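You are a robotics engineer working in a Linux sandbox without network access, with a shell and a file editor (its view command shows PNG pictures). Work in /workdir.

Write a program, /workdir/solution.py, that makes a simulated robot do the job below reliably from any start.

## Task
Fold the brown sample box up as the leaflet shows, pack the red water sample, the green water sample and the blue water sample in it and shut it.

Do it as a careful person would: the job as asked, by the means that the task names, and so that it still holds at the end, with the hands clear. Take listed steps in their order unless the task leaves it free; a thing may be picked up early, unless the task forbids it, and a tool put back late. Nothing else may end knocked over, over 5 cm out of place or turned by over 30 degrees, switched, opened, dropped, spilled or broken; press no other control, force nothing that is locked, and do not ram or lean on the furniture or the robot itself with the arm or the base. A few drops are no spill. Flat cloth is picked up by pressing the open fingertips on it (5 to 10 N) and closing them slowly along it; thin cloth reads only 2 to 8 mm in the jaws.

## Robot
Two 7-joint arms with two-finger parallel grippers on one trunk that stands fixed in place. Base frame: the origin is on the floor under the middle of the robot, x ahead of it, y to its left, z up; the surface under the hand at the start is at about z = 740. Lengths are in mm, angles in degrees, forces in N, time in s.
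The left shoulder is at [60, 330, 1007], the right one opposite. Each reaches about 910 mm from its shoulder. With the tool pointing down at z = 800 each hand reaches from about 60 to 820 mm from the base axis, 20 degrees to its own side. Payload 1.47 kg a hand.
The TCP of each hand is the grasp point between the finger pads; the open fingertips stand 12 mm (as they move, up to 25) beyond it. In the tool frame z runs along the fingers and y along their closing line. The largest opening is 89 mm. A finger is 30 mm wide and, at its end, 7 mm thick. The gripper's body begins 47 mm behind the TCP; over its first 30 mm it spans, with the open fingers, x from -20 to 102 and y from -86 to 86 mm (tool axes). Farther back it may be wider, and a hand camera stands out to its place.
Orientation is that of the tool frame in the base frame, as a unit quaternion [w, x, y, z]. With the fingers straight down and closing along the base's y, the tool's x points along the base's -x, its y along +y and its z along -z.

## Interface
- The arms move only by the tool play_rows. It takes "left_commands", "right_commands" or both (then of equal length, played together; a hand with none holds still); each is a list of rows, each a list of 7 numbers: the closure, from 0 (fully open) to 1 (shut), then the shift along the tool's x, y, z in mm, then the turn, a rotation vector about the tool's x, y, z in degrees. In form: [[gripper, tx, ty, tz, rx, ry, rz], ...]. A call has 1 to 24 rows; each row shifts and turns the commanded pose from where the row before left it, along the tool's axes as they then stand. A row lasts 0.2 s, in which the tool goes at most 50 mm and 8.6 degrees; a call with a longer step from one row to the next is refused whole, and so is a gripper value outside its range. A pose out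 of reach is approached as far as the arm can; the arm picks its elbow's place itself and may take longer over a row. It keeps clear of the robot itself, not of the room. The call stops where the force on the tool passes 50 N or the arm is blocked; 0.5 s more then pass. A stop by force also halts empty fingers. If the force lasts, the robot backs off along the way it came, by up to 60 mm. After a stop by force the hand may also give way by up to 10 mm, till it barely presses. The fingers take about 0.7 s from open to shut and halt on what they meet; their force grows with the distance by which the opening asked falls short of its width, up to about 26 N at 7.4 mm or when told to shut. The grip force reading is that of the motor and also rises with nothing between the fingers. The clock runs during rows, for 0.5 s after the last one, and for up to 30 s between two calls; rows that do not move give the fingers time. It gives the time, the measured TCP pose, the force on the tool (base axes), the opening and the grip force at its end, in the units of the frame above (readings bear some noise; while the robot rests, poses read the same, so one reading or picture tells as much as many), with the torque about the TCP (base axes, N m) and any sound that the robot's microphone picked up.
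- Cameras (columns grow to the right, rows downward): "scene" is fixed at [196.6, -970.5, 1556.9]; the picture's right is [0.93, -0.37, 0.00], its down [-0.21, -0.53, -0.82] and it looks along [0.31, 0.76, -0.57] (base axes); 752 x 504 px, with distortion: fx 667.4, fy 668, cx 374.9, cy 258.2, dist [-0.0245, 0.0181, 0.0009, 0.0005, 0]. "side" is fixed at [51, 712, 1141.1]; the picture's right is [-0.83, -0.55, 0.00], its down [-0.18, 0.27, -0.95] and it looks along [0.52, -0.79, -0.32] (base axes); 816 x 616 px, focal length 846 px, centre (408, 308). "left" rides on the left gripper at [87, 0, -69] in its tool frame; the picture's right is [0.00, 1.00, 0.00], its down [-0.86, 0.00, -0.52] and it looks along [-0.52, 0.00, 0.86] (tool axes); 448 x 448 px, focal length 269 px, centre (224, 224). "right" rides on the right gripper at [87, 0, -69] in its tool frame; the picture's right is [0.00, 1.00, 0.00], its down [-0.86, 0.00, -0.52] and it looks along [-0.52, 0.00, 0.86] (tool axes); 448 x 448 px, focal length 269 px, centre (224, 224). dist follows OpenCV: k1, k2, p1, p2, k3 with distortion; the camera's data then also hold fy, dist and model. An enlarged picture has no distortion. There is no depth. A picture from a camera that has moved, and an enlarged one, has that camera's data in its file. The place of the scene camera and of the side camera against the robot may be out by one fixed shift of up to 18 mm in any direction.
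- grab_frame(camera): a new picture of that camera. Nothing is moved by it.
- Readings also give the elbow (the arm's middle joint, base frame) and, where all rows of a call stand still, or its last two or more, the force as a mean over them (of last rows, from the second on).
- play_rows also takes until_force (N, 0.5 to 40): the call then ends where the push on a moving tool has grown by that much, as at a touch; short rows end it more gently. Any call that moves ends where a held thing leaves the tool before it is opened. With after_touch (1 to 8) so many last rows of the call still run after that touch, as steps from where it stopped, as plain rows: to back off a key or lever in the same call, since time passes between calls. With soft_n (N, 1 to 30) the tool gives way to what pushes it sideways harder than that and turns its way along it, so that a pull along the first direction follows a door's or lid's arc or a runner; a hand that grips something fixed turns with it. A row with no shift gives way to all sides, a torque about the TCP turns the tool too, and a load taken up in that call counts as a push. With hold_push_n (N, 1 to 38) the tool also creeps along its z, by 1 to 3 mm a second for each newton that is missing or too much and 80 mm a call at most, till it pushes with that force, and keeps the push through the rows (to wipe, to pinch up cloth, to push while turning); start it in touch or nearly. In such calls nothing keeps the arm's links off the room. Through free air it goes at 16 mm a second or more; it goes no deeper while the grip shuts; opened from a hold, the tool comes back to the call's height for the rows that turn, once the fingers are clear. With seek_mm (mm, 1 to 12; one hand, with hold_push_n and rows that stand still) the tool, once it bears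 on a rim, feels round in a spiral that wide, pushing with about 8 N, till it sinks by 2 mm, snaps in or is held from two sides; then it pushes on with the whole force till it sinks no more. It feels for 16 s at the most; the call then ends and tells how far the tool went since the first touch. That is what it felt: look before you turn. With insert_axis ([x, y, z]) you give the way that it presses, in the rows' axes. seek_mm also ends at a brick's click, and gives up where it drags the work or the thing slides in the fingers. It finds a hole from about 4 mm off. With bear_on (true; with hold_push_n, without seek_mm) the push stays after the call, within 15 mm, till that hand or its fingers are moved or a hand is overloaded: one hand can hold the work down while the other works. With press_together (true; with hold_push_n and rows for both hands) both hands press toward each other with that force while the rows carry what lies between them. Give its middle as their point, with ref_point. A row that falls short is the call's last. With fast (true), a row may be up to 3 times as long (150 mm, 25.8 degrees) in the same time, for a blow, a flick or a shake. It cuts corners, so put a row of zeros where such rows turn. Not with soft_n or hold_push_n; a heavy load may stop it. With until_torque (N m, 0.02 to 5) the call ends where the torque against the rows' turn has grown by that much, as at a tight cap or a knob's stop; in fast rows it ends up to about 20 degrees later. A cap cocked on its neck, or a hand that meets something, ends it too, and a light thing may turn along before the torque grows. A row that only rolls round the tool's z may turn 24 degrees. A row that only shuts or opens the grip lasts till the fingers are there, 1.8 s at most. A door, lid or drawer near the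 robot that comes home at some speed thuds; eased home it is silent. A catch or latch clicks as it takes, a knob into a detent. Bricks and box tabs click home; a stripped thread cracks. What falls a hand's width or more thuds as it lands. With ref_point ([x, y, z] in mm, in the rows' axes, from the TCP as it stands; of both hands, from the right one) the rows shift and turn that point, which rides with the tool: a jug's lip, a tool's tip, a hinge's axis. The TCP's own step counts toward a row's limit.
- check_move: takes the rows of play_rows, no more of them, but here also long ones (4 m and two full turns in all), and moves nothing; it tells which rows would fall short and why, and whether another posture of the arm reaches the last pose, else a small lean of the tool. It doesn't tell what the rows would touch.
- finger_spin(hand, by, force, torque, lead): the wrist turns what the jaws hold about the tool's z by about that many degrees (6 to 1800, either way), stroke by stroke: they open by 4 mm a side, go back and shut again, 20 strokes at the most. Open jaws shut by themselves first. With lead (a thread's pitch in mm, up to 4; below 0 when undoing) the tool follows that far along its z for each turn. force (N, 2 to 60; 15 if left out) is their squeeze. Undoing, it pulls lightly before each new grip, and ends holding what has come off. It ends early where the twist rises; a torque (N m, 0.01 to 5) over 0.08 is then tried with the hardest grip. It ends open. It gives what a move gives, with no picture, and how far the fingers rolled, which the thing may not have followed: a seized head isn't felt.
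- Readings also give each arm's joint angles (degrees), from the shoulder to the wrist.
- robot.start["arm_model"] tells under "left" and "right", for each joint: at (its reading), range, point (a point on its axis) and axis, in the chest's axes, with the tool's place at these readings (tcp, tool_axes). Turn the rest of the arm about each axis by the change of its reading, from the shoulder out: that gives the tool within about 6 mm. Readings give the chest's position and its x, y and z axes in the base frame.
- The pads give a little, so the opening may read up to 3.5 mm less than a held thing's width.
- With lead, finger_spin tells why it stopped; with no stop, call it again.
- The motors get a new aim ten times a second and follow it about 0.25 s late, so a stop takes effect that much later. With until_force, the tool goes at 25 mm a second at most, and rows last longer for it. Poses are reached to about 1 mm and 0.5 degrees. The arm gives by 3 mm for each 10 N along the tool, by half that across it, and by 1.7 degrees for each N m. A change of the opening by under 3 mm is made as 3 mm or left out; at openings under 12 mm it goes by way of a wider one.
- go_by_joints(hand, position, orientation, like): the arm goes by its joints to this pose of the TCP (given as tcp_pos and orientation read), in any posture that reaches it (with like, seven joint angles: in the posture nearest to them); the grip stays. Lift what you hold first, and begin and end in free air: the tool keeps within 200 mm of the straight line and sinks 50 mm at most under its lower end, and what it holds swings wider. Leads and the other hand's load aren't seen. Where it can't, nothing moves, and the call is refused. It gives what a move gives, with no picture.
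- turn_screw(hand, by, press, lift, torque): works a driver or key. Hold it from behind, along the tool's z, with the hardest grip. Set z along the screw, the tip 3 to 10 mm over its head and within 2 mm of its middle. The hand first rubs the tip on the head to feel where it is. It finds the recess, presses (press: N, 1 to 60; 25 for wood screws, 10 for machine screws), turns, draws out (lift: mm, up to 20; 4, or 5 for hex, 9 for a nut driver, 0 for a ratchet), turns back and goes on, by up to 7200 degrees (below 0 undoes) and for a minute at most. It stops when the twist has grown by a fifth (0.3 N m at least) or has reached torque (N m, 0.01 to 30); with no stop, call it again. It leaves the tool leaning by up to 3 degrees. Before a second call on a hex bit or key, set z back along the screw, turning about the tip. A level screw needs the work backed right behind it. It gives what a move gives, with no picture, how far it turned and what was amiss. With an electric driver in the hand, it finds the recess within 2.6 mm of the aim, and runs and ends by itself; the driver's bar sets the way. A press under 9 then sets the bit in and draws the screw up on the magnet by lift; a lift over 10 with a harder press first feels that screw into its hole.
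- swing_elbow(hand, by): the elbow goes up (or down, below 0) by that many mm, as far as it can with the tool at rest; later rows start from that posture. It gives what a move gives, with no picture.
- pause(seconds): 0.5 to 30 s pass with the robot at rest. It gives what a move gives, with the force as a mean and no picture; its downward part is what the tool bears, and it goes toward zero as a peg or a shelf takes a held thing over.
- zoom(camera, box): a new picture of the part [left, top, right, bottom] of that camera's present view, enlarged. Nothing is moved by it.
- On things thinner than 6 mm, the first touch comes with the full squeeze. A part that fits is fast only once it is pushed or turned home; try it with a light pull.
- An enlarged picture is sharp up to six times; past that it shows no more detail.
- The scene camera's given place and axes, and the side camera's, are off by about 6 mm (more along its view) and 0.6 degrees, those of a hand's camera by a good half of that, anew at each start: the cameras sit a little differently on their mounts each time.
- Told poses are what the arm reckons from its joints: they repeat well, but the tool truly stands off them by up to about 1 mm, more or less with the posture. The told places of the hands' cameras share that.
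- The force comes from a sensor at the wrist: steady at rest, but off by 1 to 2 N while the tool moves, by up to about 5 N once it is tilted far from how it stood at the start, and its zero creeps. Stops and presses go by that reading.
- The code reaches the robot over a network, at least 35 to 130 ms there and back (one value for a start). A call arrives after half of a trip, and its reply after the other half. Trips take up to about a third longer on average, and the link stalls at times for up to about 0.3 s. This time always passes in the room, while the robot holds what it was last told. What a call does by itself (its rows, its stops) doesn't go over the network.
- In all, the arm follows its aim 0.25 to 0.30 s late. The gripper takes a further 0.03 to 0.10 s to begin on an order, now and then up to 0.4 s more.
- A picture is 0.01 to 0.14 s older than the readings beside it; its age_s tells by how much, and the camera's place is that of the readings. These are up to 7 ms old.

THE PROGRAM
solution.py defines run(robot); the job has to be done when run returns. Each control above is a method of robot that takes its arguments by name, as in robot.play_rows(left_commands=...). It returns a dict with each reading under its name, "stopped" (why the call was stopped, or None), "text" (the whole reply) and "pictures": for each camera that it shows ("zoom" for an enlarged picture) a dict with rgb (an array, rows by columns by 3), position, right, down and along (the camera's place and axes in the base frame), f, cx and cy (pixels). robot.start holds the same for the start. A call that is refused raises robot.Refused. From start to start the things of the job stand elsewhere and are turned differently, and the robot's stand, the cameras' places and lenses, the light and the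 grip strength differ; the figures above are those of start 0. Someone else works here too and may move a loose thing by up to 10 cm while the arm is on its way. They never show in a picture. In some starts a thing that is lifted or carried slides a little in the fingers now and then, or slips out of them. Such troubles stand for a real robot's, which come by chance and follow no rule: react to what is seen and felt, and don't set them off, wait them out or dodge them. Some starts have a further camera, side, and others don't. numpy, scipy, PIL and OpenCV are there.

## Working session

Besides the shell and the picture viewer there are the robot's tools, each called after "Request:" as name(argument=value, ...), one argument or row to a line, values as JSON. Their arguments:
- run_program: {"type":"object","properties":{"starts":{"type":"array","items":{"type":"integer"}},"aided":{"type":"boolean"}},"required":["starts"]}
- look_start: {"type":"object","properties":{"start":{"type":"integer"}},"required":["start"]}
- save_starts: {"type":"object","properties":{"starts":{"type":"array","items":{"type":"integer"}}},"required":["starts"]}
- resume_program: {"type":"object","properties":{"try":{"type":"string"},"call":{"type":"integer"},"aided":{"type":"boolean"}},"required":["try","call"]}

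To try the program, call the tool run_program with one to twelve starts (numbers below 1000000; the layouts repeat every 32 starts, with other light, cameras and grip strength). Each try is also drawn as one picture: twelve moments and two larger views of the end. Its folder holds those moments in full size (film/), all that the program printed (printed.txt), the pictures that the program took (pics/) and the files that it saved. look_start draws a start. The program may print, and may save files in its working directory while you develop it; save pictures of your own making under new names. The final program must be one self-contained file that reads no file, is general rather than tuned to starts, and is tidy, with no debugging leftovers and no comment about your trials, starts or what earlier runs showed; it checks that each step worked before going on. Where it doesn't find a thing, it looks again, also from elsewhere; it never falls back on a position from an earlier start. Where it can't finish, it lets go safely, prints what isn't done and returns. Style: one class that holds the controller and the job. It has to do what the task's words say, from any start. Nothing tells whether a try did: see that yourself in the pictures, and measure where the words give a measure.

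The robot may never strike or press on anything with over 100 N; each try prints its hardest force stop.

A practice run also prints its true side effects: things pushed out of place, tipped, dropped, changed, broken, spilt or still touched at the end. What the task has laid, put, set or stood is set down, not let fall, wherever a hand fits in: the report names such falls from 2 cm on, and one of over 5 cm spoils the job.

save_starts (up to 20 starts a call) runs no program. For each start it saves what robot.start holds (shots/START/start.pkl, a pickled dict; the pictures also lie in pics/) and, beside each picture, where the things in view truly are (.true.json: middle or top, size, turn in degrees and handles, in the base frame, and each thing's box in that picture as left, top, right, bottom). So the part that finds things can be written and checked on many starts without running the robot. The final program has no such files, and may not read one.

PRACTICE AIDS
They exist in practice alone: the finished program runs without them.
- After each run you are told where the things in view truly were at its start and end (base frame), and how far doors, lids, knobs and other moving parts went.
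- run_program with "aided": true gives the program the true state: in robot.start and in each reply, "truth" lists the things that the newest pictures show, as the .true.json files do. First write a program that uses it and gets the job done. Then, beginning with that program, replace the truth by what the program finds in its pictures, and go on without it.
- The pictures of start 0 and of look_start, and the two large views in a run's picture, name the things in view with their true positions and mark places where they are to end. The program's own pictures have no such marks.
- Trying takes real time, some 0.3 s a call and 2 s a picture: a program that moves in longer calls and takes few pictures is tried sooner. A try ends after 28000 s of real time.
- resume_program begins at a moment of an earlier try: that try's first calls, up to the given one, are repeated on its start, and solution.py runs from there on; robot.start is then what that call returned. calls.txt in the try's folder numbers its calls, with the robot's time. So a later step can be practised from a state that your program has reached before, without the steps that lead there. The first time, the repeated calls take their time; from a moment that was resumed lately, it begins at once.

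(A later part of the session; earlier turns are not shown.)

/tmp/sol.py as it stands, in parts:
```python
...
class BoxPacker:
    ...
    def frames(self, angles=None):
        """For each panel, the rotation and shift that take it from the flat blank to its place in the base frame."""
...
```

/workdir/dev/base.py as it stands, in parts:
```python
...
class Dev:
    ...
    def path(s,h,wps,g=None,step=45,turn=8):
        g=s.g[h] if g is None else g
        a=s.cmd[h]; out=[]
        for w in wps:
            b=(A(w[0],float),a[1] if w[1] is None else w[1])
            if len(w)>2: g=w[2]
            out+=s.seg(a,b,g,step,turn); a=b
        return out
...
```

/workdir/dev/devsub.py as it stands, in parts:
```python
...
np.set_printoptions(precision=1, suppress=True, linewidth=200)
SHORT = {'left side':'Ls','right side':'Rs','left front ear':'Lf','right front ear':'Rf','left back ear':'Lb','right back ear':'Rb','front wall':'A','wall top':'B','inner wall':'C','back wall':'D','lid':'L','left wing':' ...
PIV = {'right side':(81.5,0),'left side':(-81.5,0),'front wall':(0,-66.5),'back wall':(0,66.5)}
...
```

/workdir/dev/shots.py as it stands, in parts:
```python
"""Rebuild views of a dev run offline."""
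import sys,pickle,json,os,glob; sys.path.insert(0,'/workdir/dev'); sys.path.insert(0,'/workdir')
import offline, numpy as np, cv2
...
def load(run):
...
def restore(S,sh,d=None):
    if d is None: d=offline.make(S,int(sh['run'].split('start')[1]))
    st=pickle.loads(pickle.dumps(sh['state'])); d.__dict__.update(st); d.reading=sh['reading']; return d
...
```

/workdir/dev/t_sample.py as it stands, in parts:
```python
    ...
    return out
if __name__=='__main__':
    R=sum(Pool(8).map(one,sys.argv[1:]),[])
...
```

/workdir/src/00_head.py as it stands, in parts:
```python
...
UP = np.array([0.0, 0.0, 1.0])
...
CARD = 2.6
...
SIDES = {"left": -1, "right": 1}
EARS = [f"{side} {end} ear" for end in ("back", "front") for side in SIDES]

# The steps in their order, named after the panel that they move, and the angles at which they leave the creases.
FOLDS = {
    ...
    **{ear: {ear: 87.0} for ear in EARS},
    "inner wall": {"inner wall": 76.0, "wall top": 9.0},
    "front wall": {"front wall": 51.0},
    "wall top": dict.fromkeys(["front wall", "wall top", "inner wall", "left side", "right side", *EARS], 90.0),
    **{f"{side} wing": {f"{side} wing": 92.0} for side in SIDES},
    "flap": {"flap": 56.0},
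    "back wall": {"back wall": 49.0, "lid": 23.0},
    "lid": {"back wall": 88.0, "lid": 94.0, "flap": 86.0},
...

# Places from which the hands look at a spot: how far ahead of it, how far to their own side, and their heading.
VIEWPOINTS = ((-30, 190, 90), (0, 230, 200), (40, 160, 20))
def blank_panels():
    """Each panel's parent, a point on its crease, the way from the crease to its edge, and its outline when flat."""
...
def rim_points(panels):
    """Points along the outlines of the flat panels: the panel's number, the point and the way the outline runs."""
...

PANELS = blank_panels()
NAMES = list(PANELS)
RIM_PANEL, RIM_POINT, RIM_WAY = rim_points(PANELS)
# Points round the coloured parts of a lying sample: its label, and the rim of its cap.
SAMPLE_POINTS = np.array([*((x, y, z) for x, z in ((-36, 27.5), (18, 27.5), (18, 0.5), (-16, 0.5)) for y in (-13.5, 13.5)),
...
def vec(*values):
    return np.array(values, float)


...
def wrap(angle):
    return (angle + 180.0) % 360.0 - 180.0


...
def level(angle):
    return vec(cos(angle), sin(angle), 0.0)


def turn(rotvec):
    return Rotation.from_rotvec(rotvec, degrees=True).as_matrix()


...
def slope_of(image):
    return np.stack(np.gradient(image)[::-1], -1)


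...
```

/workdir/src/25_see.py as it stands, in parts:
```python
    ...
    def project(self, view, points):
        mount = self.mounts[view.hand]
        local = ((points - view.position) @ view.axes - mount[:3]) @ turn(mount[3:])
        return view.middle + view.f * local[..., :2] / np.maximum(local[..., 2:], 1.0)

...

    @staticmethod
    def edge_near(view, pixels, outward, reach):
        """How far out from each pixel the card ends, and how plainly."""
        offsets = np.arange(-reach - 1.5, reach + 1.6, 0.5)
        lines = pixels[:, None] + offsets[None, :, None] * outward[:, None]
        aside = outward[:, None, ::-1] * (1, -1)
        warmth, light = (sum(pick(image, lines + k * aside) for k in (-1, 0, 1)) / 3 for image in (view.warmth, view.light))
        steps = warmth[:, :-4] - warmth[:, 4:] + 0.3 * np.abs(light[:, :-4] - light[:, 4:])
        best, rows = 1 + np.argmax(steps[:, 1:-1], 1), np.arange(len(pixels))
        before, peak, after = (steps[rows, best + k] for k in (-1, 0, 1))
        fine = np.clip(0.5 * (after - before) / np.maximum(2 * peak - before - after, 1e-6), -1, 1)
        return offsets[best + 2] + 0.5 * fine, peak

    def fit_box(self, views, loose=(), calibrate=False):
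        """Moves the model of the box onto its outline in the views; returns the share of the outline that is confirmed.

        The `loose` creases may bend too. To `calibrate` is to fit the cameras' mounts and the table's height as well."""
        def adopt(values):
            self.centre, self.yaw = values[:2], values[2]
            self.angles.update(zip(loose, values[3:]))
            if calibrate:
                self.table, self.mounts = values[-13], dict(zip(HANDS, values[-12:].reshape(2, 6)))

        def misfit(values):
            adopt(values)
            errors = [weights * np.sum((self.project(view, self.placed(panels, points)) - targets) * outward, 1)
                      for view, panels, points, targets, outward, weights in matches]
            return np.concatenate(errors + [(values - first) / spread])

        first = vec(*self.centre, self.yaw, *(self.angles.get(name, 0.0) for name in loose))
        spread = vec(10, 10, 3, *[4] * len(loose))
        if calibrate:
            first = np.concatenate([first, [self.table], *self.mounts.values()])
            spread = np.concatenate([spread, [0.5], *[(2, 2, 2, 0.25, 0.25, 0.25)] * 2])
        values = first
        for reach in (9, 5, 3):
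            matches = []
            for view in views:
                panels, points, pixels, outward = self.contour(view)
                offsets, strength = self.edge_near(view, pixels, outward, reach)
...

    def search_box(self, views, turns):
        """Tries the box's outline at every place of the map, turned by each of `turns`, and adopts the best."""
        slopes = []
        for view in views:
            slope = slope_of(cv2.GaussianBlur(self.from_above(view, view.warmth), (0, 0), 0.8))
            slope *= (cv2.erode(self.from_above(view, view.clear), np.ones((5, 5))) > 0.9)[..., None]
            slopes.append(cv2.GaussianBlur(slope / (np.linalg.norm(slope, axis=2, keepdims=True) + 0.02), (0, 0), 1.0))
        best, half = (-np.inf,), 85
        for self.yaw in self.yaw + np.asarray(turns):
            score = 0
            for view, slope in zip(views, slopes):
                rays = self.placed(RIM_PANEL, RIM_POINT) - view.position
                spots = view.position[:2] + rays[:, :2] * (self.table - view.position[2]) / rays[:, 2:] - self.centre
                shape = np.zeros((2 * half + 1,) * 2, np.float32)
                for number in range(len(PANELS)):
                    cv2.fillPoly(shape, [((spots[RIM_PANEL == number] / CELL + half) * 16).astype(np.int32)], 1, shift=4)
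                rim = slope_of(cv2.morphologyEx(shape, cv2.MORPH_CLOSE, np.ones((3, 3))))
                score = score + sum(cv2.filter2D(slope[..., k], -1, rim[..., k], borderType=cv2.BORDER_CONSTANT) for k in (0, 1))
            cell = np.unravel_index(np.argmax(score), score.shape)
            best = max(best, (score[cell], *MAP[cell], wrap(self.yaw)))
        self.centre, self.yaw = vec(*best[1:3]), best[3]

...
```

View /tmp/m.png

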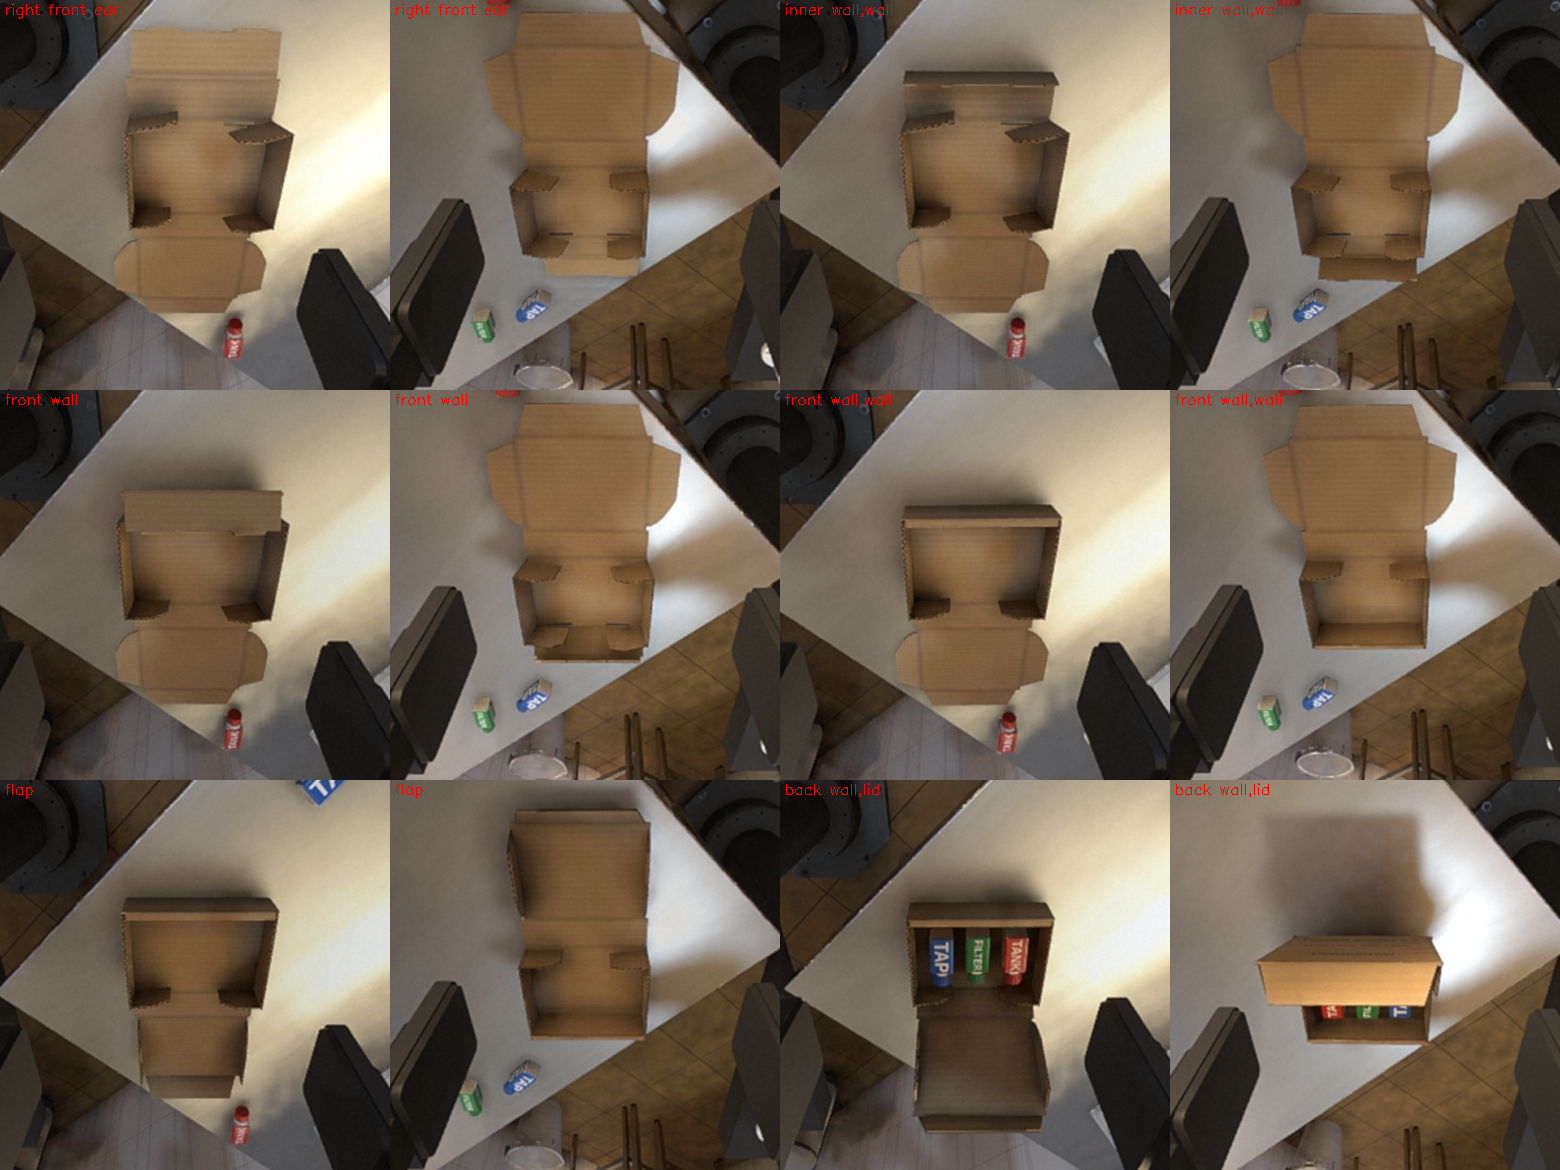

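```bash
cd /workdir && cp -r src old/src_v3 && python3 - <<'E'
import re
p='src/00_head.py'; s=open(p).read()
s=s.replace('''PANELS = blank_panels()
NAMES = list(PANELS)
RIM_PANEL, RIM_POINT, RIM_WAY = rim_points(PANELS)
''','''def rim_creases(panels):
    """For each rim point, the number of the panel on whose crease it lies; 0 on a cut edge."""
    creases = np.zeros(len(RIM_PANEL), int)
    for number, (parent, crease, out, _) in list(enumerate(panels.values()))[1:]:
        creases[np.isin(RIM_PANEL, (number, NAMES.index(parent))) & (np.abs((RIM_POINT[:, :2] - crease) @ out) < 0.1)] = number
    return creases


def panel_chart(panels):
    """The flat blank, a cell a millimetre with the origin at (300, 300): each cell's panel number, or -1."""
    chart = np.full((600, 600), -1, np.int16)
    for number, (_, _, _, outline) in enumerate(panels.values()):
        cv2.fillPoly(chart, [np.int32(np.round(outline)) + 300], number)
    return chart


PANELS = blank_panels()
NAMES = list(PANELS)
RIM_PANEL, RIM_POINT, RIM_WAY = rim_points(PANELS)
RIM_CREASE, CHART = rim_creases(PANELS), panel_chart(PANELS)
''')
open(p,'w').write(s)
p='src/25_see.py'; s=open(p).read()
s=s.replace('''    def search_box(self, views, turns):''','''    @staticmethod
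    def edge_maps(view):
        """For twelve directions, how much the picture speaks for (up to 0.6) or against (-0.4) an edge that runs so."""
        slopes, maps = np.array([slope_of(view.light), slope_of(view.warmth)]), []
        for angle in range(0, 180, 15):
            along, across = (np.linalg.norm(slopes @ np.float32(level(angle + a)[:2]), axis=0) for a in (0, 90))
            kernel = np.exp(-np.sum(((np.indices((9, 9)).T - 4) @ turn(angle * UP)[:2, :2] / (3.0, 0.5)) ** 2, 2))
            strength = np.maximum(cv2.filter2D(across - 1.3 * along, -1, kernel / kernel.sum()), 0)
            strength = cv2.GaussianBlur(cv2.dilate(strength / (strength + 0.02), np.ones((3, 3))), (0, 0), 0.8)
            maps.append((strength - 0.4) * view.clear)
        return np.array(maps)

    def rim_match(self, views, angles):
        """How well the edges that the box would show with these angles match those in the views."""
        rotations, shifts = self.frames(angles)
        bends = vec(180, *({**self.angles, **angles}.get(name, 0.0) for name in NAMES[1:]))
        edge = bends[RIM_CREASE] > 35
        panels = RIM_PANEL[edge]
        points, ahead = (np.einsum("nij,nj->ni", rotations[panels], flat[edge]) + shifts[panels] for flat in (RIM_POINT, RIM_POINT + 6 * RIM_WAY))
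        total = 0.0
        for view in views:
            eyes = np.einsum("kji,kj->ki", rotations, view.position - shifts)[:, None]
            ends = (points - shifts[:, None]) @ rotations
            behind = (eyes[..., 2] * ends[..., 2] < 0) & (np.abs(ends[..., 2]) > CARD / 2)
            hits = ends + (eyes - ends) * np.where(behind, ends[..., 2] / (ends[..., 2] - eyes[..., 2] + 1e-9), 0)[..., None]
            cells = np.clip(hits[..., :2] + 300.5, 0, 599).astype(int)
            seen = ~np.any(behind & (CHART[cells[..., 1], cells[..., 0]] == np.arange(len(NAMES))[:, None]), 0)
            pixels = self.project(view, points[seen])
            ways = self.project(view, ahead[seen]) - pixels
            lengths = np.linalg.norm(ways, axis=1)
            cover = np.exp(-distance.cdist(pixels, pixels, "sqeuclidean") / 14.0) @ lengths / 6.6
            columns, rows = np.clip(pixels + 0.5, 0, vec(*view.light.shape[::-1]) - 1).astype(int).T
            directions = np.round(np.degrees(np.arctan2(ways[:, 1], ways[:, 0])) / 15).astype(int) % 12
            total += np.sum(view.edges[directions, rows, columns] * lengths / np.maximum(cover, 1.0))
        return total

    def search_box(self, views, turns):''')
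open(p,'w').write(s)
E
cat > dev/v2.py <<'E'
import sys,time; sys.path.insert(0,'/workdir/dev')
from shots import *
S=offline.load()
SH={'left side':'Ls','right side':'Rs','left front ear':'Lf','right front ear':'Rf','left back ear':'Lb','right back ear':'Rb','front wall':'A','wall top':'B','inner wall':'C','back wall':'D','lid':'L','left wing':'Lw','right wing':'Rw','flap':'F'}
def checks(run):
    sh,st=load(run)
    for a,b in zip(sh,sh[1:]):
        if a['tag'].startswith('check') and a['hand']=='left' and b['hand']=='right' and b['call']==a['call']+1 and b['place']:
            yield a,b,{k:b['truth'][k]['now'] for k in SH if k in b['truth']}
if __name__=='__main__':
  for run in sys.argv[1:]:
    for a,b,true in checks(run):
        loose=[x for x in a['tag'][6:].split(',') if x]
        if not loose: continue
        d=restore(S,a); V=[view(d,a),view(d,b)]; d.centre,d.yaw=b['place']; d.angles=dict(true); d.fit_box(V)
        t=time.time()
        for v in V: v.edges=d.edge_maps(v)
        t1=time.time()
        k=loose[0]; A=np.arange(-40,141,3.0); sc=np.array([d.rim_match(V,{k:x}) for x in A]); i=sc.argmax()
        far=np.abs(A-true[k])>15
        print(run,SH[k],f"true {true[k]:.0f} best {A[i]:.0f} margin {sc[~far].max()-sc[far].max():.1f} rival {A[far][sc[far].argmax()]:.0f} t {t1-t:.2f} {time.time()-t1:.2f}")
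E
OMP_NUM_THREADS=1 python3 dev/v2.py 054_start6 054_start10 054_start11
```

```text
054_start6 Ls true 89 best 89 margin 96.6 rival 74 t 0.09 0.13
054_start6 Rs true 91 best 89 margin 93.0 rival 107 t 0.07 0.15
054_start6 Lb true 91 best 95 margin 36.3 rival 74 t 0.06 0.18
054_start6 Rb true 98 best 98 margin 38.5 rival 80 t 0.06 0.17
054_start6 Lf true 98 best 98 margin 41.2 rival 80 t 0.07 0.19
054_start6 Rf true 79 best 77 margin 28.5 rival 95 t 0.06 0.18
054_start6 C true 86 best 83 margin 68.6 rival 68 t 0.06 0.21
054_start6 A true 51 best 50 margin 153.1 rival 35 t 0.06 0.21
054_start6 A true 89 best 89 margin 62.4 rival 74 t 0.06 0.21
054_start6 Lw true 96 best 89 margin 20.1 rival 125 t 0.06 0.22
054_start6 Rw true 94 best 86 margin 19.3 rival 110 t 0.06 0.26
054_start6 F true 54 best 53 margin 34.9 rival 38 t 0.06 0.31
054_start6 D true 49 best 47 margin 198.3 rival 32 t 0.06 0.27
054_start6 D true 87 best 86 margin 91.3 rival 125 t 0.06 0.23
054_start10 Ls true 89 best 89 margin 107.9 rival 74 t 0.06 0.14
054_start10 Rs true 87 best 89 margin 82.7 rival 71 t 0.06 0.15
054_start10 Lb true 90 best 92 margin 30.3 rival 74 t 0.06 0.18
054_start10 Rb true 94 best 92 margin 43.4 rival 77 t 0.06 0.17
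054_start10 Lf true 91 best 92 margin 25.0 rival 107 t 0.06 0.18
054_start10 Rf true 74 best 74 margin 30.6 rival 92 t 0.06 0.21
054_start10 C true 50 best 47 margin 60.6 rival 65 t 0.07 0.26
054_start10 C true -1 best -4 margin 34.3 rival 110 t 0.06 0.22
054_start10 C true -1 best -7 margin 24.7 rival 137 t 0.07 0.23
054_start10 C true 22 best 17 margin 30.8 rival 137 t 0.06 0.26
054_start11 Ls true 88 best 89 margin 107.3 rival 71 t 0.06 0.13
054_start11 Rs true 91 best 92 margin 90.6 rival 74 t 0.06 0.16
054_start11 Lb true 90 best 89 margin 34.9 rival 107 t 0.06 0.18
054_start11 Rb true 88 best 89 margin 27.5 rival 71 t 0.06 0.19
054_start11 Lf true 53 best 53 margin 23.0 rival 92 t 0.06 0.20
054_start11 Lf true 96 best 98 margin 38.4 rival 80 t 0.06 0.19
054_start11 Rf true 98 best 95 margin 27.7 rival 80 t 0.06 0.18
054_start11 C true 79 best 74 margin 68.9 rival 95 t 0.06 0.22
054_start11 A true 50 best 47 margin 96.1 rival 20 t 0.06 0.23
054_start11 A true 89 best 89 margin 49.0 rival 74 t 0.06 0.22
054_start11 Lw true 96 best 95 margin 26.8 rival 80 t 0.06 0.24
054_start11 Rw true 95 best 95 margin 21.1 rival 77 t 0.06 0.27
054_start11 F true 53 best 50 margin 47.2 rival 77 t 0.06 0.31
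054_start11 D true 49 best 47 margin 258.0 rival 29 t 0.06 0.28
054_start11 D true 87 best 86 margin 148.7 rival 113 t 0.06 0.26
```

```bash
cd /workdir && python3 - <<'E'
p='src/00_head.py'; s=open(p).read()
a=s.index('# The steps in their order'); b=s.index('# Places from which')
s=s[:a]+'''# The steps in their order, named after the panel that they move: the angles at which they leave the creases,
# and the least sum of these angles with which the step counts as done.
FOLDS = {
    **{f"{side} side": ({f"{side} side": 88.0}, 74.0) for side in SIDES},
    **{ear: ({ear: 90.0}, 70.0) for ear in EARS},
    "inner wall": ({"wall top": 12.0, "inner wall": 78.0}, 60.0),
    "front wall": ({"front wall": 51.0}, 36.0),
    "wall top": ({"front wall": 89.0, "wall top": 90.0, "inner wall": 90.0}, 240.0),
    **{f"{side} wing": ({f"{side} wing": 94.0}, 72.0) for side in SIDES},
    "flap": ({"flap": 54.0}, 36.0),
    "back wall": ({"back wall": 49.0, "lid": 23.0}, 52.0),
    "lid": ({"back wall": 88.0, "lid": 94.0}, 170.0),
}

'''+s[b:]
open(p,'w').write(s)

p='src/25_see.py'; s=open(p).read()
s=s.replace('''    def search_box(self, views, turns):''','''    def measure(self, views, creases, *sweeps):
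        """Bends a chain of creases, singly and in opposed pairs, by each sweep of angles in turn to match the views best."""
        first = angles = vec(*(self.angles.get(name, 0.0) for name in creases))
        singles = np.eye(len(creases))
        for sweep, way in itertools.product(sweeps, [*singles, *(singles[:-1] - singles[1:])]):
            trials = [trial for trial in angles + np.outer([0, *sweep], way) if -45 < trial.min() and trial.max() < 125]
            angles = max(trials, key=lambda trial: self.rim_match(views, dict(zip(creases, trial))) - 0.1 * np.abs(trial - first).sum())
        self.angles = {**self.angles, **dict(zip(creases, angles))}

    def locate_box(self, views, guesses, turns):
        """Finds the box, from where it was or else anywhere, and the angles of the creases for which there are guesses.
        Tells whether the views agree with the result."""
        for view in views:
            view.edges = self.edge_maps(view)
        start, found = (self.centre, self.yaw, self.angles), []
        for anywhere, guess in itertools.product((False, True), guesses):
            self.centre, self.yaw, self.angles = *start[:2], {**start[2], **guess}
            if anywhere:
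                self.search_box(views, turns)
            self.fit_box(views)
            self.measure(views, list(guess), range(-120, 121, 5), range(-10, 11, 2))
            for name in ("left side", "right side", *EARS) if "wall top" in self.todo and not anywhere else ():
                self.measure(views, [name], range(-30, 31, 3))
            share = self.fit_box(views)
            found.append((self.rim_match(views, {}), share, self.centre, self.yaw, self.angles))
            if share > 0.85:
                break
        _, share, self.centre, self.yaw, self.angles = max(found, key=lambda fit: fit[0])
        self.found = found
        if share < 0.6:
            self.centre, self.yaw, self.angles = start
        return share >= 0.6

    def search_box(self, views, turns):''')
s=s.replace('''    def fit_box(self, views, loose=(), calibrate=False):''','''    def fit_box(self, views, calibrate=False):''')
s=s.replace('''        The `loose` creases may bend too. To `calibrate`''','''        To `calibrate`''')
s=s.replace('''            self.angles.update(zip(loose, values[3:]))
''','')
s=s.replace('''        first = vec(*self.centre, self.yaw, *(self.angles.get(name, 0.0) for name in loose))
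        spread = vec(10, 10, 3, *[4] * len(loose))
''','''        first, spread = vec(*self.centre, self.yaw), vec(10, 10, 3)
''')
open(p,'w').write(s)
E
cat > dev/v3.py <<'E'
import sys,time; sys.path.insert(0,'/workdir/dev')
from v2 import *
mode=sys.argv[1]; rng=np.random.default_rng(0)
ORDER=list(S.FOLDS)
for run in sys.argv[2:]:
    prev={}
    for a,b,true in checks(run):
        loose=[x for x in a['tag'][6:].split(',') if x]
        d=restore(S,a); V=[view(d,a),view(d,b)]
        name=d.todo[0]; goal=S.FOLDS[name][0]
        d.angles=dict(prev); guesses=[{}]
        if loose and mode!='fail': guesses=[goal,{k:prev.get(k,0.0) for k in goal}]
        if mode=='fail':
            if not loose or len(d.todo)<2: prev=true; continue
            d.todo=d.todo[1:]; name=d.todo[0]; goal=S.FOLDS[name][0]; d.angles=dict(true); guesses=[goal,{k:true.get(k,0.0) for k in goal}]
        if mode=='moved':
            d.centre=d.centre+rng.uniform(-70,70,2); d.yaw+=rng.uniform(-30,30)
        t=time.time(); ok=d.locate_box(V,guesses,range(-60,61,4)); t=time.time()-t
        e=d.centre-b['place'][0]; ey=S.wrap(d.yaw-b['place'][1])
        keys=list(guesses[0])+[k for k in ('left side','right side',*S.EARS) if 'wall top' in d.todo and k not in guesses[0]]
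        errs={k:d.angles.get(k,0)-true.get(k,0) for k in keys}
        sm=sum(errs[k] for k in guesses[0])
        bad=not ok or np.linalg.norm(e)>2.5 or abs(ey)>1.2 or abs(sm)>10 or any(abs(x)>(9 if k not in('wall top','inner wall') else 25) for k,x in errs.items())
        if bad or '-v' in mode or len(d.found)>2 and mode!='moved':
            print(run,b['call'],name if guesses[0] else '-','BAD' if bad else '',ok,f"e {np.linalg.norm(e):.1f} {ey:.1f}",' '.join(f"{SH[k]}={d.angles.get(k,0):.0f}/{true.get(k,0):.0f}" for k in keys if abs(errs[k])>4 or k in guesses[0]),[(round(f[0]),round(f[1],2)) for f in d.found],f"{t:.1f}s",flush=True)
        prev=true
E
OMP_NUM_THREADS=1 python3 dev/v3.py n-v 054_start11 & OMP_NUM_THREADS=1 python3 dev/v3.py n 054_start1 054_start6 054_start9 054_start10 > /tmp/o2; wait; cat /tmp/o2
```

```text
054_start11 16 -  True e 0.4 0.0  [(622, 0.69), (623, 0.7)] 1.1s
054_start11 39 left side  True e 0.3 0.0 Ls=86/88 [(693, 0.73), (686, 0.72), (623, 0.73), (622, 0.73)] 2.6s
054_start11 58 -  True e 0.4 0.0  [(696, 0.77), (695, 0.77)] 1.1s
054_start11 68 -  True e 0.3 0.1  [(658, 0.92)] 0.5s
054_start11 93 right side  True e 0.6 0.1 Rs=83/91 [(683, 0.86)] 0.6s
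054_start11 107 left back ear  True e 0.7 -0.1 Lb=90/90 [(711, 0.93)] 0.6s
054_start11 122 right back ear  True e 0.7 0.1 Rb=90/88 [(683, 0.94)] 0.7s
054_start11 138 left front ear  True e 0.8 0.2 Lf=56/53 Lb=84/90 [(599, 0.91)] 0.7s
054_start11 152 left front ear  True e 1.1 0.3 Lf=97/96 [(689, 0.92)] 0.7s
054_start11 180 right front ear  True e 1.1 0.2 Rf=95/98 Rs=80/74 [(657, 0.93)] 0.7s
054_start11 202 inner wall  True e 1.1 0.1 B=5/7 C=78/79 [(683, 0.91)] 1.2s
054_start11 215 -  True e 1.6 0.3  [(670, 0.91)] 0.6s
054_start11 238 front wall BAD True e 2.6 -0.1 A=45/50 [(646, 0.79), (648, 0.79), (647, 0.79), (644, 0.79)] 3.2s
054_start11 287 wall top BAD True e 1.3 0.2 A=80/89 B=119/85 C=91/94 Rs=94/89 Lf=99/90 Rf=97/90 [(650, 0.8), (652, 0.78), (591, 0.81), (591, 0.69)] 5.4s
054_start11 318 left wing  True e 0.3 0.0 Lw=96/96 [(659, 0.86)] 0.3s
054_start11 347 right wing  True e 0.1 0.4 Rw=94/95 [(702, 0.8), (702, 0.8), (702, 0.8), (702, 0.8)] 2.6s
054_start11 370 flap  True e 0.7 0.1 F=51/53 [(740, 0.8), (740, 0.8), (740, 0.8), (740, 0.8)] 2.8s
054_start11 388 -  True e 0.3 0.2  [(753, 0.89)] 0.2s
054_start11 403 -  True e 0.3 0.3  [(755, 0.88)] 0.2s
054_start11 435 -  True e 0.9 0.0  [(796, 0.77), (796, 0.77)] 0.9s
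054_start11 458 back wall  True e 0.6 0.4 D=46/49 L=26/23 [(685, 0.68), (599, 0.41), (685, 0.68), (599, 0.41)] 4.9s
054_start11 481 lid  True e 1.3 0.2 D=84/87 L=100/95 [(566, 0.74), (572, 0.72), (565, 0.73), (353, 0.23)] 4.0s
054_start1 34 left side BAD True e 1.7 0.2 Ls=78/87 Lf=-9/-13 [(624, 0.77), (624, 0.78), (595, 0.77), (595, 0.77)] 2.8s
054_start1 201 inner wall  True e 1.2 -0.3 B=15/14 C=80/81 [(750, 0.82), (740, 0.82), (748, 0.87)] 3.4s
054_start1 360 wall top BAD True e 0.1 0.4 A=53/53 B=36/34 C=76/82 Lf=115/87 Rf=94/90 [(408, 0.44), (699, 0.96)] 2.9s
054_start6 33 left side  True e 0.8 -0.0 Ls=85/89 [(699, 0.83), (699, 0.83), (622, 0.78), (622, 0.78)] 2.7s
054_start6 110 right side  True e 1.2 0.4 Rs=88/91 [(727, 0.79), (735, 0.81), (658, 0.71), (657, 0.71)] 3.0s
054_start6 263 wall top BAD True e 0.7 0.0 A=89/89 B=87/84 C=89/95 Lf=68/90 Rf=81/90 [(725, 0.8), (275, 0.33), (571, 0.55), (515, 0.55)] 5.6s
054_start6 335 right wing  True e 0.5 0.4 Rw=86/94 [(737, 0.84), (737, 0.85), (737, 0.84), (738, 0.85)] 2.7s
054_start9 53 left side  True e 1.5 -0.2 Ls=87/87 Lf=-9/-13 [(654, 0.69), (655, 0.68), (610, 0.67), (609, 0.67)] 2.7s
054_start9 214 front wall  True e 0.4 0.0 A=60/51 Rf=99/93 [(455, 0.71), (456, 0.7), (439, 0.71), (440, 0.71)] 3.2s
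054_start9 265 wall top  True e 0.8 -0.2 A=89/89 B=87/90 C=88/89 [(628, 0.8), (403, 0.4), (490, 0.65), (489, 0.65)] 5.8s
054_start9 299 left wing  True e 1.2 -0.1 Lw=99/95 [(669, 0.8), (669, 0.8), (669, 0.8), (669, 0.8)] 2.5s
054_start9 344 flap  True e 1.5 -0.3 F=50/53 [(737, 0.8), (737, 0.8), (737, 0.8), (737, 0.8)] 2.8s
054_start10 103 right side  True e 0.2 0.0 Rs=86/87 [(781, 0.6), (776, 0.6), (724, 0.53), (722, 0.53)] 2.8s
054_start10 123 left back ear  True e 0.7 -0.1 Lb=92/90 [(760, 0.68), (760, 0.68), (703, 0.67), (702, 0.67)] 2.7s
054_start10 138 right back ear  True e 0.3 -0.1 Rb=93/94 [(759, 0.69), (762, 0.69), (694, 0.69), (696, 0.69)] 2.7s
054_start10 153 left front ear  True e 0.9 -0.1 Lf=92/91 [(726, 0.72), (725, 0.72), (724, 0.72), (723, 0.72)] 2.6s
054_start10 167 right front ear  True e 1.2 0.0 Rf=74/74 [(601, 0.67), (595, 0.7), (727, 0.78), (728, 0.78)] 2.8s
054_start10 186 inner wall  True e 2.1 0.1 B=32/40 C=53/50 [(774, 0.77), (747, 0.74), (766, 0.77), (770, 0.77)] 4.5s
054_start10 209 inner wall BAD False e 1.5 0.1 B=40/78 C=50/-1 Rs=81/87 [(708, 0.42), (713, 0.43), (668, 0.44), (666, 0.48)] 4.4s
054_start10 233 inner wall BAD False e 0.6 -0.2 B=78/78 C=-1/-1 [(632, 0.53), (704, 0.44), (601, 0.52), (693, 0.47)] 4.2s
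054_start10 265 inner wall BAD False e 2.2 -1.1 B=78/67 C=-1/22 Rf=78/83 [(368, 0.35), (512, 0.49), (305, 0.36), (478, 0.5)] 4.0s
```

```bash
cd /workdir && python3 - <<'E'
p='src/25_see.py'; s=open(p).read()
s=s.replace('''        """How well the edges that the box would show with these angles match those in the views."""''','''        """How well the edges that the box would show with these angles match those in the views: in sum, and per pixel."""''')
s=s.replace('''        total = 0.0
        for view in views:
            eyes''','''        total, length = 0.0, 200.0
        for view in views:
            eyes''')
s=s.replace('''            total += np.sum(view.edges[directions, rows, columns] * lengths / np.maximum(cover, 1.0))
        return total
''','''            weights = view.clear[rows, columns] * lengths / np.maximum(cover, 1.0)
            total, length = total + view.edges[directions, rows, columns] @ weights, length + weights.sum()
        return total, total / length
''')
s=s.replace("maps.append((strength - 0.4) * view.clear)","maps.append(strength - 0.4)")
s=s.replace("dict(zip(creases, trial))) - 0.1","dict(zip(creases, trial)))[0] - 0.1")
a=s.index("        start, found = (self.centre"); b=s.index("    def search_box")
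s=s[:a]+'''        start, found = (self.centre, self.yaw, self.angles), []
        standing = (*EARS, "left side", "right side") if set(EARS) & set(self.todo) else ()
        for anywhere, guess in itertools.product((False, True), guesses):
            self.centre, self.yaw, self.angles = *start[:2], {**start[2], **guess}
            if anywhere:
                self.search_box(views, turns)
            self.fit_box(views)
            self.measure(views, list(guess), range(-120, 121, 5), range(-10, 11, 2))
            for name in standing:
                self.measure(views, [name], range(-30, 31, 3))
            share = self.fit_box(views)
            found.append((*self.rim_match(views, {}), self.centre, self.yaw, self.angles, share))
        _, match, self.centre, self.yaw, self.angles, _ = max(found, key=lambda fit: fit[0])
        self.found = found
        if match < 0.1:
            self.centre, self.yaw, self.angles = start
        return match >= 0.1

'''+s[b:]
open(p,'w').write(s)
p='dev/v3.py'; s=open(p).read()
a=s.index("        if bad or"); b=s.index("        prev=true\n",a)
s=s[:a]+'''        for f in d.found:
            print('F',run,b['call'],name if guesses[0] else '-',f"{np.linalg.norm(f[2]-b['place'][0]):.1f} {abs(S.wrap(f[3]-b['place'][1])):.1f} {abs(sum(f[4].get(k,0)-true.get(k,0) for k in guesses[0])):.0f} {f[0]:.0f} {f[1]:.3f} {f[5]:.2f}",sep='|')
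        if bad:
            print(run,b['call'],name if guesses[0] else '-','BAD',ok,f"e {np.linalg.norm(e):.1f} {ey:.1f}",' '.join(f"{SH[k]}={d.angles.get(k,0):.0f}/{true.get(k,0):.0f}" for k in keys if abs(errs[k])>4 or k in guesses[0]),[(round(f[0]),round(f[1],2),round(f[5],2)) for f in d.found],f"{t:.1f}s",flush=True)
'''+s[b:]
s=s.replace("if 'wall top' in d.todo and","if set(S.EARS)&set(d.todo) and")
open(p,'w').write(s)
E
(OMP_NUM_THREADS=1 python3 dev/v3.py n 054_start{11,1,6,9,10} 052_start{2,3} > /tmp/o1 &  OMP_NUM_THREADS=1 python3 dev/v3.py moved 054_start{11,10} 052_start{5,8} 050_start{0,4,23} > /tmp/o2; wait); grep -hv "^F" /tmp/o1; echo; grep -hv "^F" /tmp/o2
cat > dev/v4.py <<'E'
import sys,numpy as np
R=[l.strip().split('|') for f in sys.argv[1:] for l in open(f) if l.startswith('F')]
X=np.array([[float(x) for x in r[4].split()] for r in R])
good=(X[:,0]<3)&(X[:,1]<1.5)&(X[:,2]<15); wrong=(X[:,0]>6)|(X[:,1]>3); ang=~wrong&(X[:,2]>=25)
for n,m in (('good',good),('wrong',wrong),('angle',ang)):
    if m.any(): print(n,m.sum(),'rim',np.percentile(X[m,4],[0,2,10,50,90,98,100]).round(2),'share',np.percentile(X[m,5],[0,2,10,50,90,98,100]).round(2))
print([R[i][1:] for i in np.nonzero(wrong|ang)[0][np.argsort(-X[wrong|ang,4])[:6]]])
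print([R[i][1:] for i in np.nonzero(good)[0][np.argsort(X[good,4])[:6]]])
E
python3 dev/v4.py /tmp/o1 /tmp/o2
```

```text
054_start11 238 front wall BAD True e 2.6 -0.1 A=46/50 [(647, np.float64(0.32), 0.79), (644, np.float64(0.31), 0.79), (647, np.float64(0.32), 0.79), (644, np.float64(0.31), 0.79)] 2.3s
054_start11 287 wall top BAD True e 1.3 0.2 A=80/89 B=119/85 C=91/94 [(591, np.float64(0.29), 0.81), (594, np.float64(0.28), 0.7), (591, np.float64(0.29), 0.81), (591, np.float64(0.28), 0.69)] 4.1s
054_start6 209 front wall BAD True e 3.2 0.6 A=51/51 [(609, np.float64(0.32), 0.88), (606, np.float64(0.31), 0.89), (609, np.float64(0.32), 0.88), (606, np.float64(0.31), 0.89)] 2.2s
054_start10 209 inner wall BAD True e 2.4 0.2 B=30/78 C=80/-1 [(672, np.float64(0.33), 0.41), (658, np.float64(0.32), 0.5), (668, np.float64(0.32), 0.44), (666, np.float64(0.32), 0.48)] 3.2s
054_start10 265 inner wall BAD True e 6.8 -0.1 B=93/67 C=14/22 [(305, np.float64(0.15), 0.36), (503, np.float64(0.25), 0.4), (305, np.float64(0.15), 0.36), (478, np.float64(0.24), 0.5)] 3.0s
052_start2 158 inner wall BAD True e 1.7 -0.2 B=-23/9 C=76/68 [(712, np.float64(0.32), 0.83), (698, np.float64(0.33), 0.74), (712, np.float64(0.32), 0.83), (698, np.float64(0.33), 0.74)] 2.9s
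052_start2 197 wall top BAD True e 1.2 0.1 A=49/54 B=35/8 C=45/68 [(699, np.float64(0.34), 0.77), (697, np.float64(0.33), 0.76), (699, np.float64(0.34), 0.77), (697, np.float64(0.33), 0.76)] 4.2s
052_start2 213 wall top BAD True e 1.0 0.4 A=49/54 B=35/9 C=45/68 [(703, np.float64(0.34), 0.78), (696, np.float64(0.34), 0.78), (703, np.float64(0.34), 0.78), (696, np.float64(0.34), 0.78)] 4.3s
052_start2 286 left wing BAD True e 1.2 0.2 Lw=124/95 [(686, np.float64(0.35), 0.78), (686, np.float64(0.35), 0.78), (686, np.float64(0.35), 0.78), (686, np.float64(0.35), 0.78)] 2.0s
052_start3 50 - BAD True e 1.7 0.1 Ls=52/64 [(-411, np.float64(-0.25), 0.06), (662, np.float64(0.36), 0.77)] 1.5s
052_start3 72 right side BAD True e 2.6 0.8 Rs=81/82 Ls=49/64 Lf=5/-1 [(708, np.float64(0.36), 0.63), (623, np.float64(0.32), 0.57), (708, np.float64(0.36), 0.63), (677, np.float64(0.35), 0.66)] 3.6s
052_start3 242 wall top BAD True e 1.2 0.5 A=90/89 B=112/86 C=81/93 [(475, np.float64(0.25), 0.48), (550, np.float64(0.29), 0.57), (475, np.float64(0.25), 0.48), (550, np.float64(0.29), 0.57)] 4.3s

054_start11 238 front wall BAD True e 2.6 -0.1 A=46/50 [(-352, np.float64(-0.17), 0.12), (-377, np.float64(-0.18), 0.12), (647, np.float64(0.32), 0.79), (644, np.float64(0.31), 0.79)] 2.3s
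054_start11 287 wall top BAD True e 1.3 0.2 A=80/89 B=119/85 C=91/94 [(590, np.float64(0.29), 0.81), (594, np.float64(0.28), 0.7), (591, np.float64(0.29), 0.81), (591, np.float64(0.28), 0.69)] 4.3s
054_start10 209 inner wall BAD True e 2.6 0.2 B=35/78 C=75/-1 [(-224, np.float64(-0.11), 0.16), (-206, np.float64(-0.11), 0.12), (660, np.float64(0.32), 0.47), (670, np.float64(0.32), 0.46)] 3.3s
054_start10 265 inner wall BAD True e 7.1 -0.2 B=91/67 C=16/22 [(-304, np.float64(-0.16), 0.03), (-363, np.float64(-0.2), 0.03), (305, np.float64(0.15), 0.36), (492, np.float64(0.25), 0.51)] 3.3s
052_start5 277 wall top BAD True e 0.4 -0.1 A=99/89 B=73/84 C=107/95 [(-383, np.float64(-0.2), 0.1), (-276, np.float64(-0.16), 0.11), (675, np.float64(0.36), 0.74), (671, np.float64(0.35), 0.74)] 4.4s
050_start0 145 front wall BAD True e 0.9 -0.1 A=79/51 [(-312, np.float64(-0.16), 0.11), (-312, np.float64(-0.16), 0.13), (565, np.float64(0.31), 0.73), (563, np.float64(0.3), 0.66)] 1.9s
050_start0 185 front wall BAD True e 0.4 -0.2 A=82/23 [(533, np.float64(0.29), 0.56), (534, np.float64(0.29), 0.57), (335, np.float64(0.17), 0.55), (345, np.float64(0.18), 0.54)] 2.0s
050_start4 104 right back ear BAD True e 1.3 -0.4 Rb=77/91 [(-226, np.float64(-0.13), 0.13), (-238, np.float64(-0.14), 0.11), (711, np.float64(0.36), 0.83), (712, np.float64(0.36), 0.83)] 3.2s
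050_start4 273 front wall BAD True e 3.3 0.5 A=65/40 [(-209, np.float64(-0.1), 0.16), (-110, np.float64(-0.05), 0.16), (621, np.float64(0.29), 0.63), (622, np.float64(0.29), 0.57)] 2.1s
good 626 rim [0.22 0.27 0.32 0.36 0.39 0.4  0.42] share [0.37 0.51 0.69 0.84 0.94 0.96 0.97]
wrong 184 rim [-0.25 -0.21 -0.19 -0.1   0.13  0.23  0.25] share [0.01 0.02 0.04 0.11 0.29 0.52 0.64]
angle 20 rim [0.26 0.27 0.29 0.31 0.35 0.35 0.35] share [0.41 0.42 0.45 0.56 0.78 0.78 0.78]
[['052_start2', '286', 'left wing', '1.2 0.2 29 686 0.348 0.78'], ['052_start2', '286', 'left wing', '1.2 0.2 29 686 0.348 0.78'], ['052_start2', '286', 'left wing', '1.2 0.2 29 686 0.348 0.78'], ['052_start2', '286', 'left wing', '1.2 0.2 29 686 0.348 0.78'], ['054_start10', '209', 'inner wall', '2.4 0.2 34 672 0.325 0.41'], ['054_start10', '209', 'inner wall', '2.6 0.2 33 670 0.324 0.46']]
[['054_start9', '214', 'front wall', '0.5 0.0 9 440 0.218 0.71'], ['054_start9', '214', 'front wall', '0.7 0.0 8 439 0.218 0.71'], ['054_start9', '214', 'front wall', '0.5 0.0 9 440 0.218 0.71'], ['054_start9', '214', 'front wall', '0.7 0.0 8 439 0.218 0.71'], ['052_start2', '255', 'wall top', '0.7 0.6 3 469 0.232 0.51'], ['052_start2', '255', 'wall top', '0.7 0.6 3 469 0.233 0.51']]
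```

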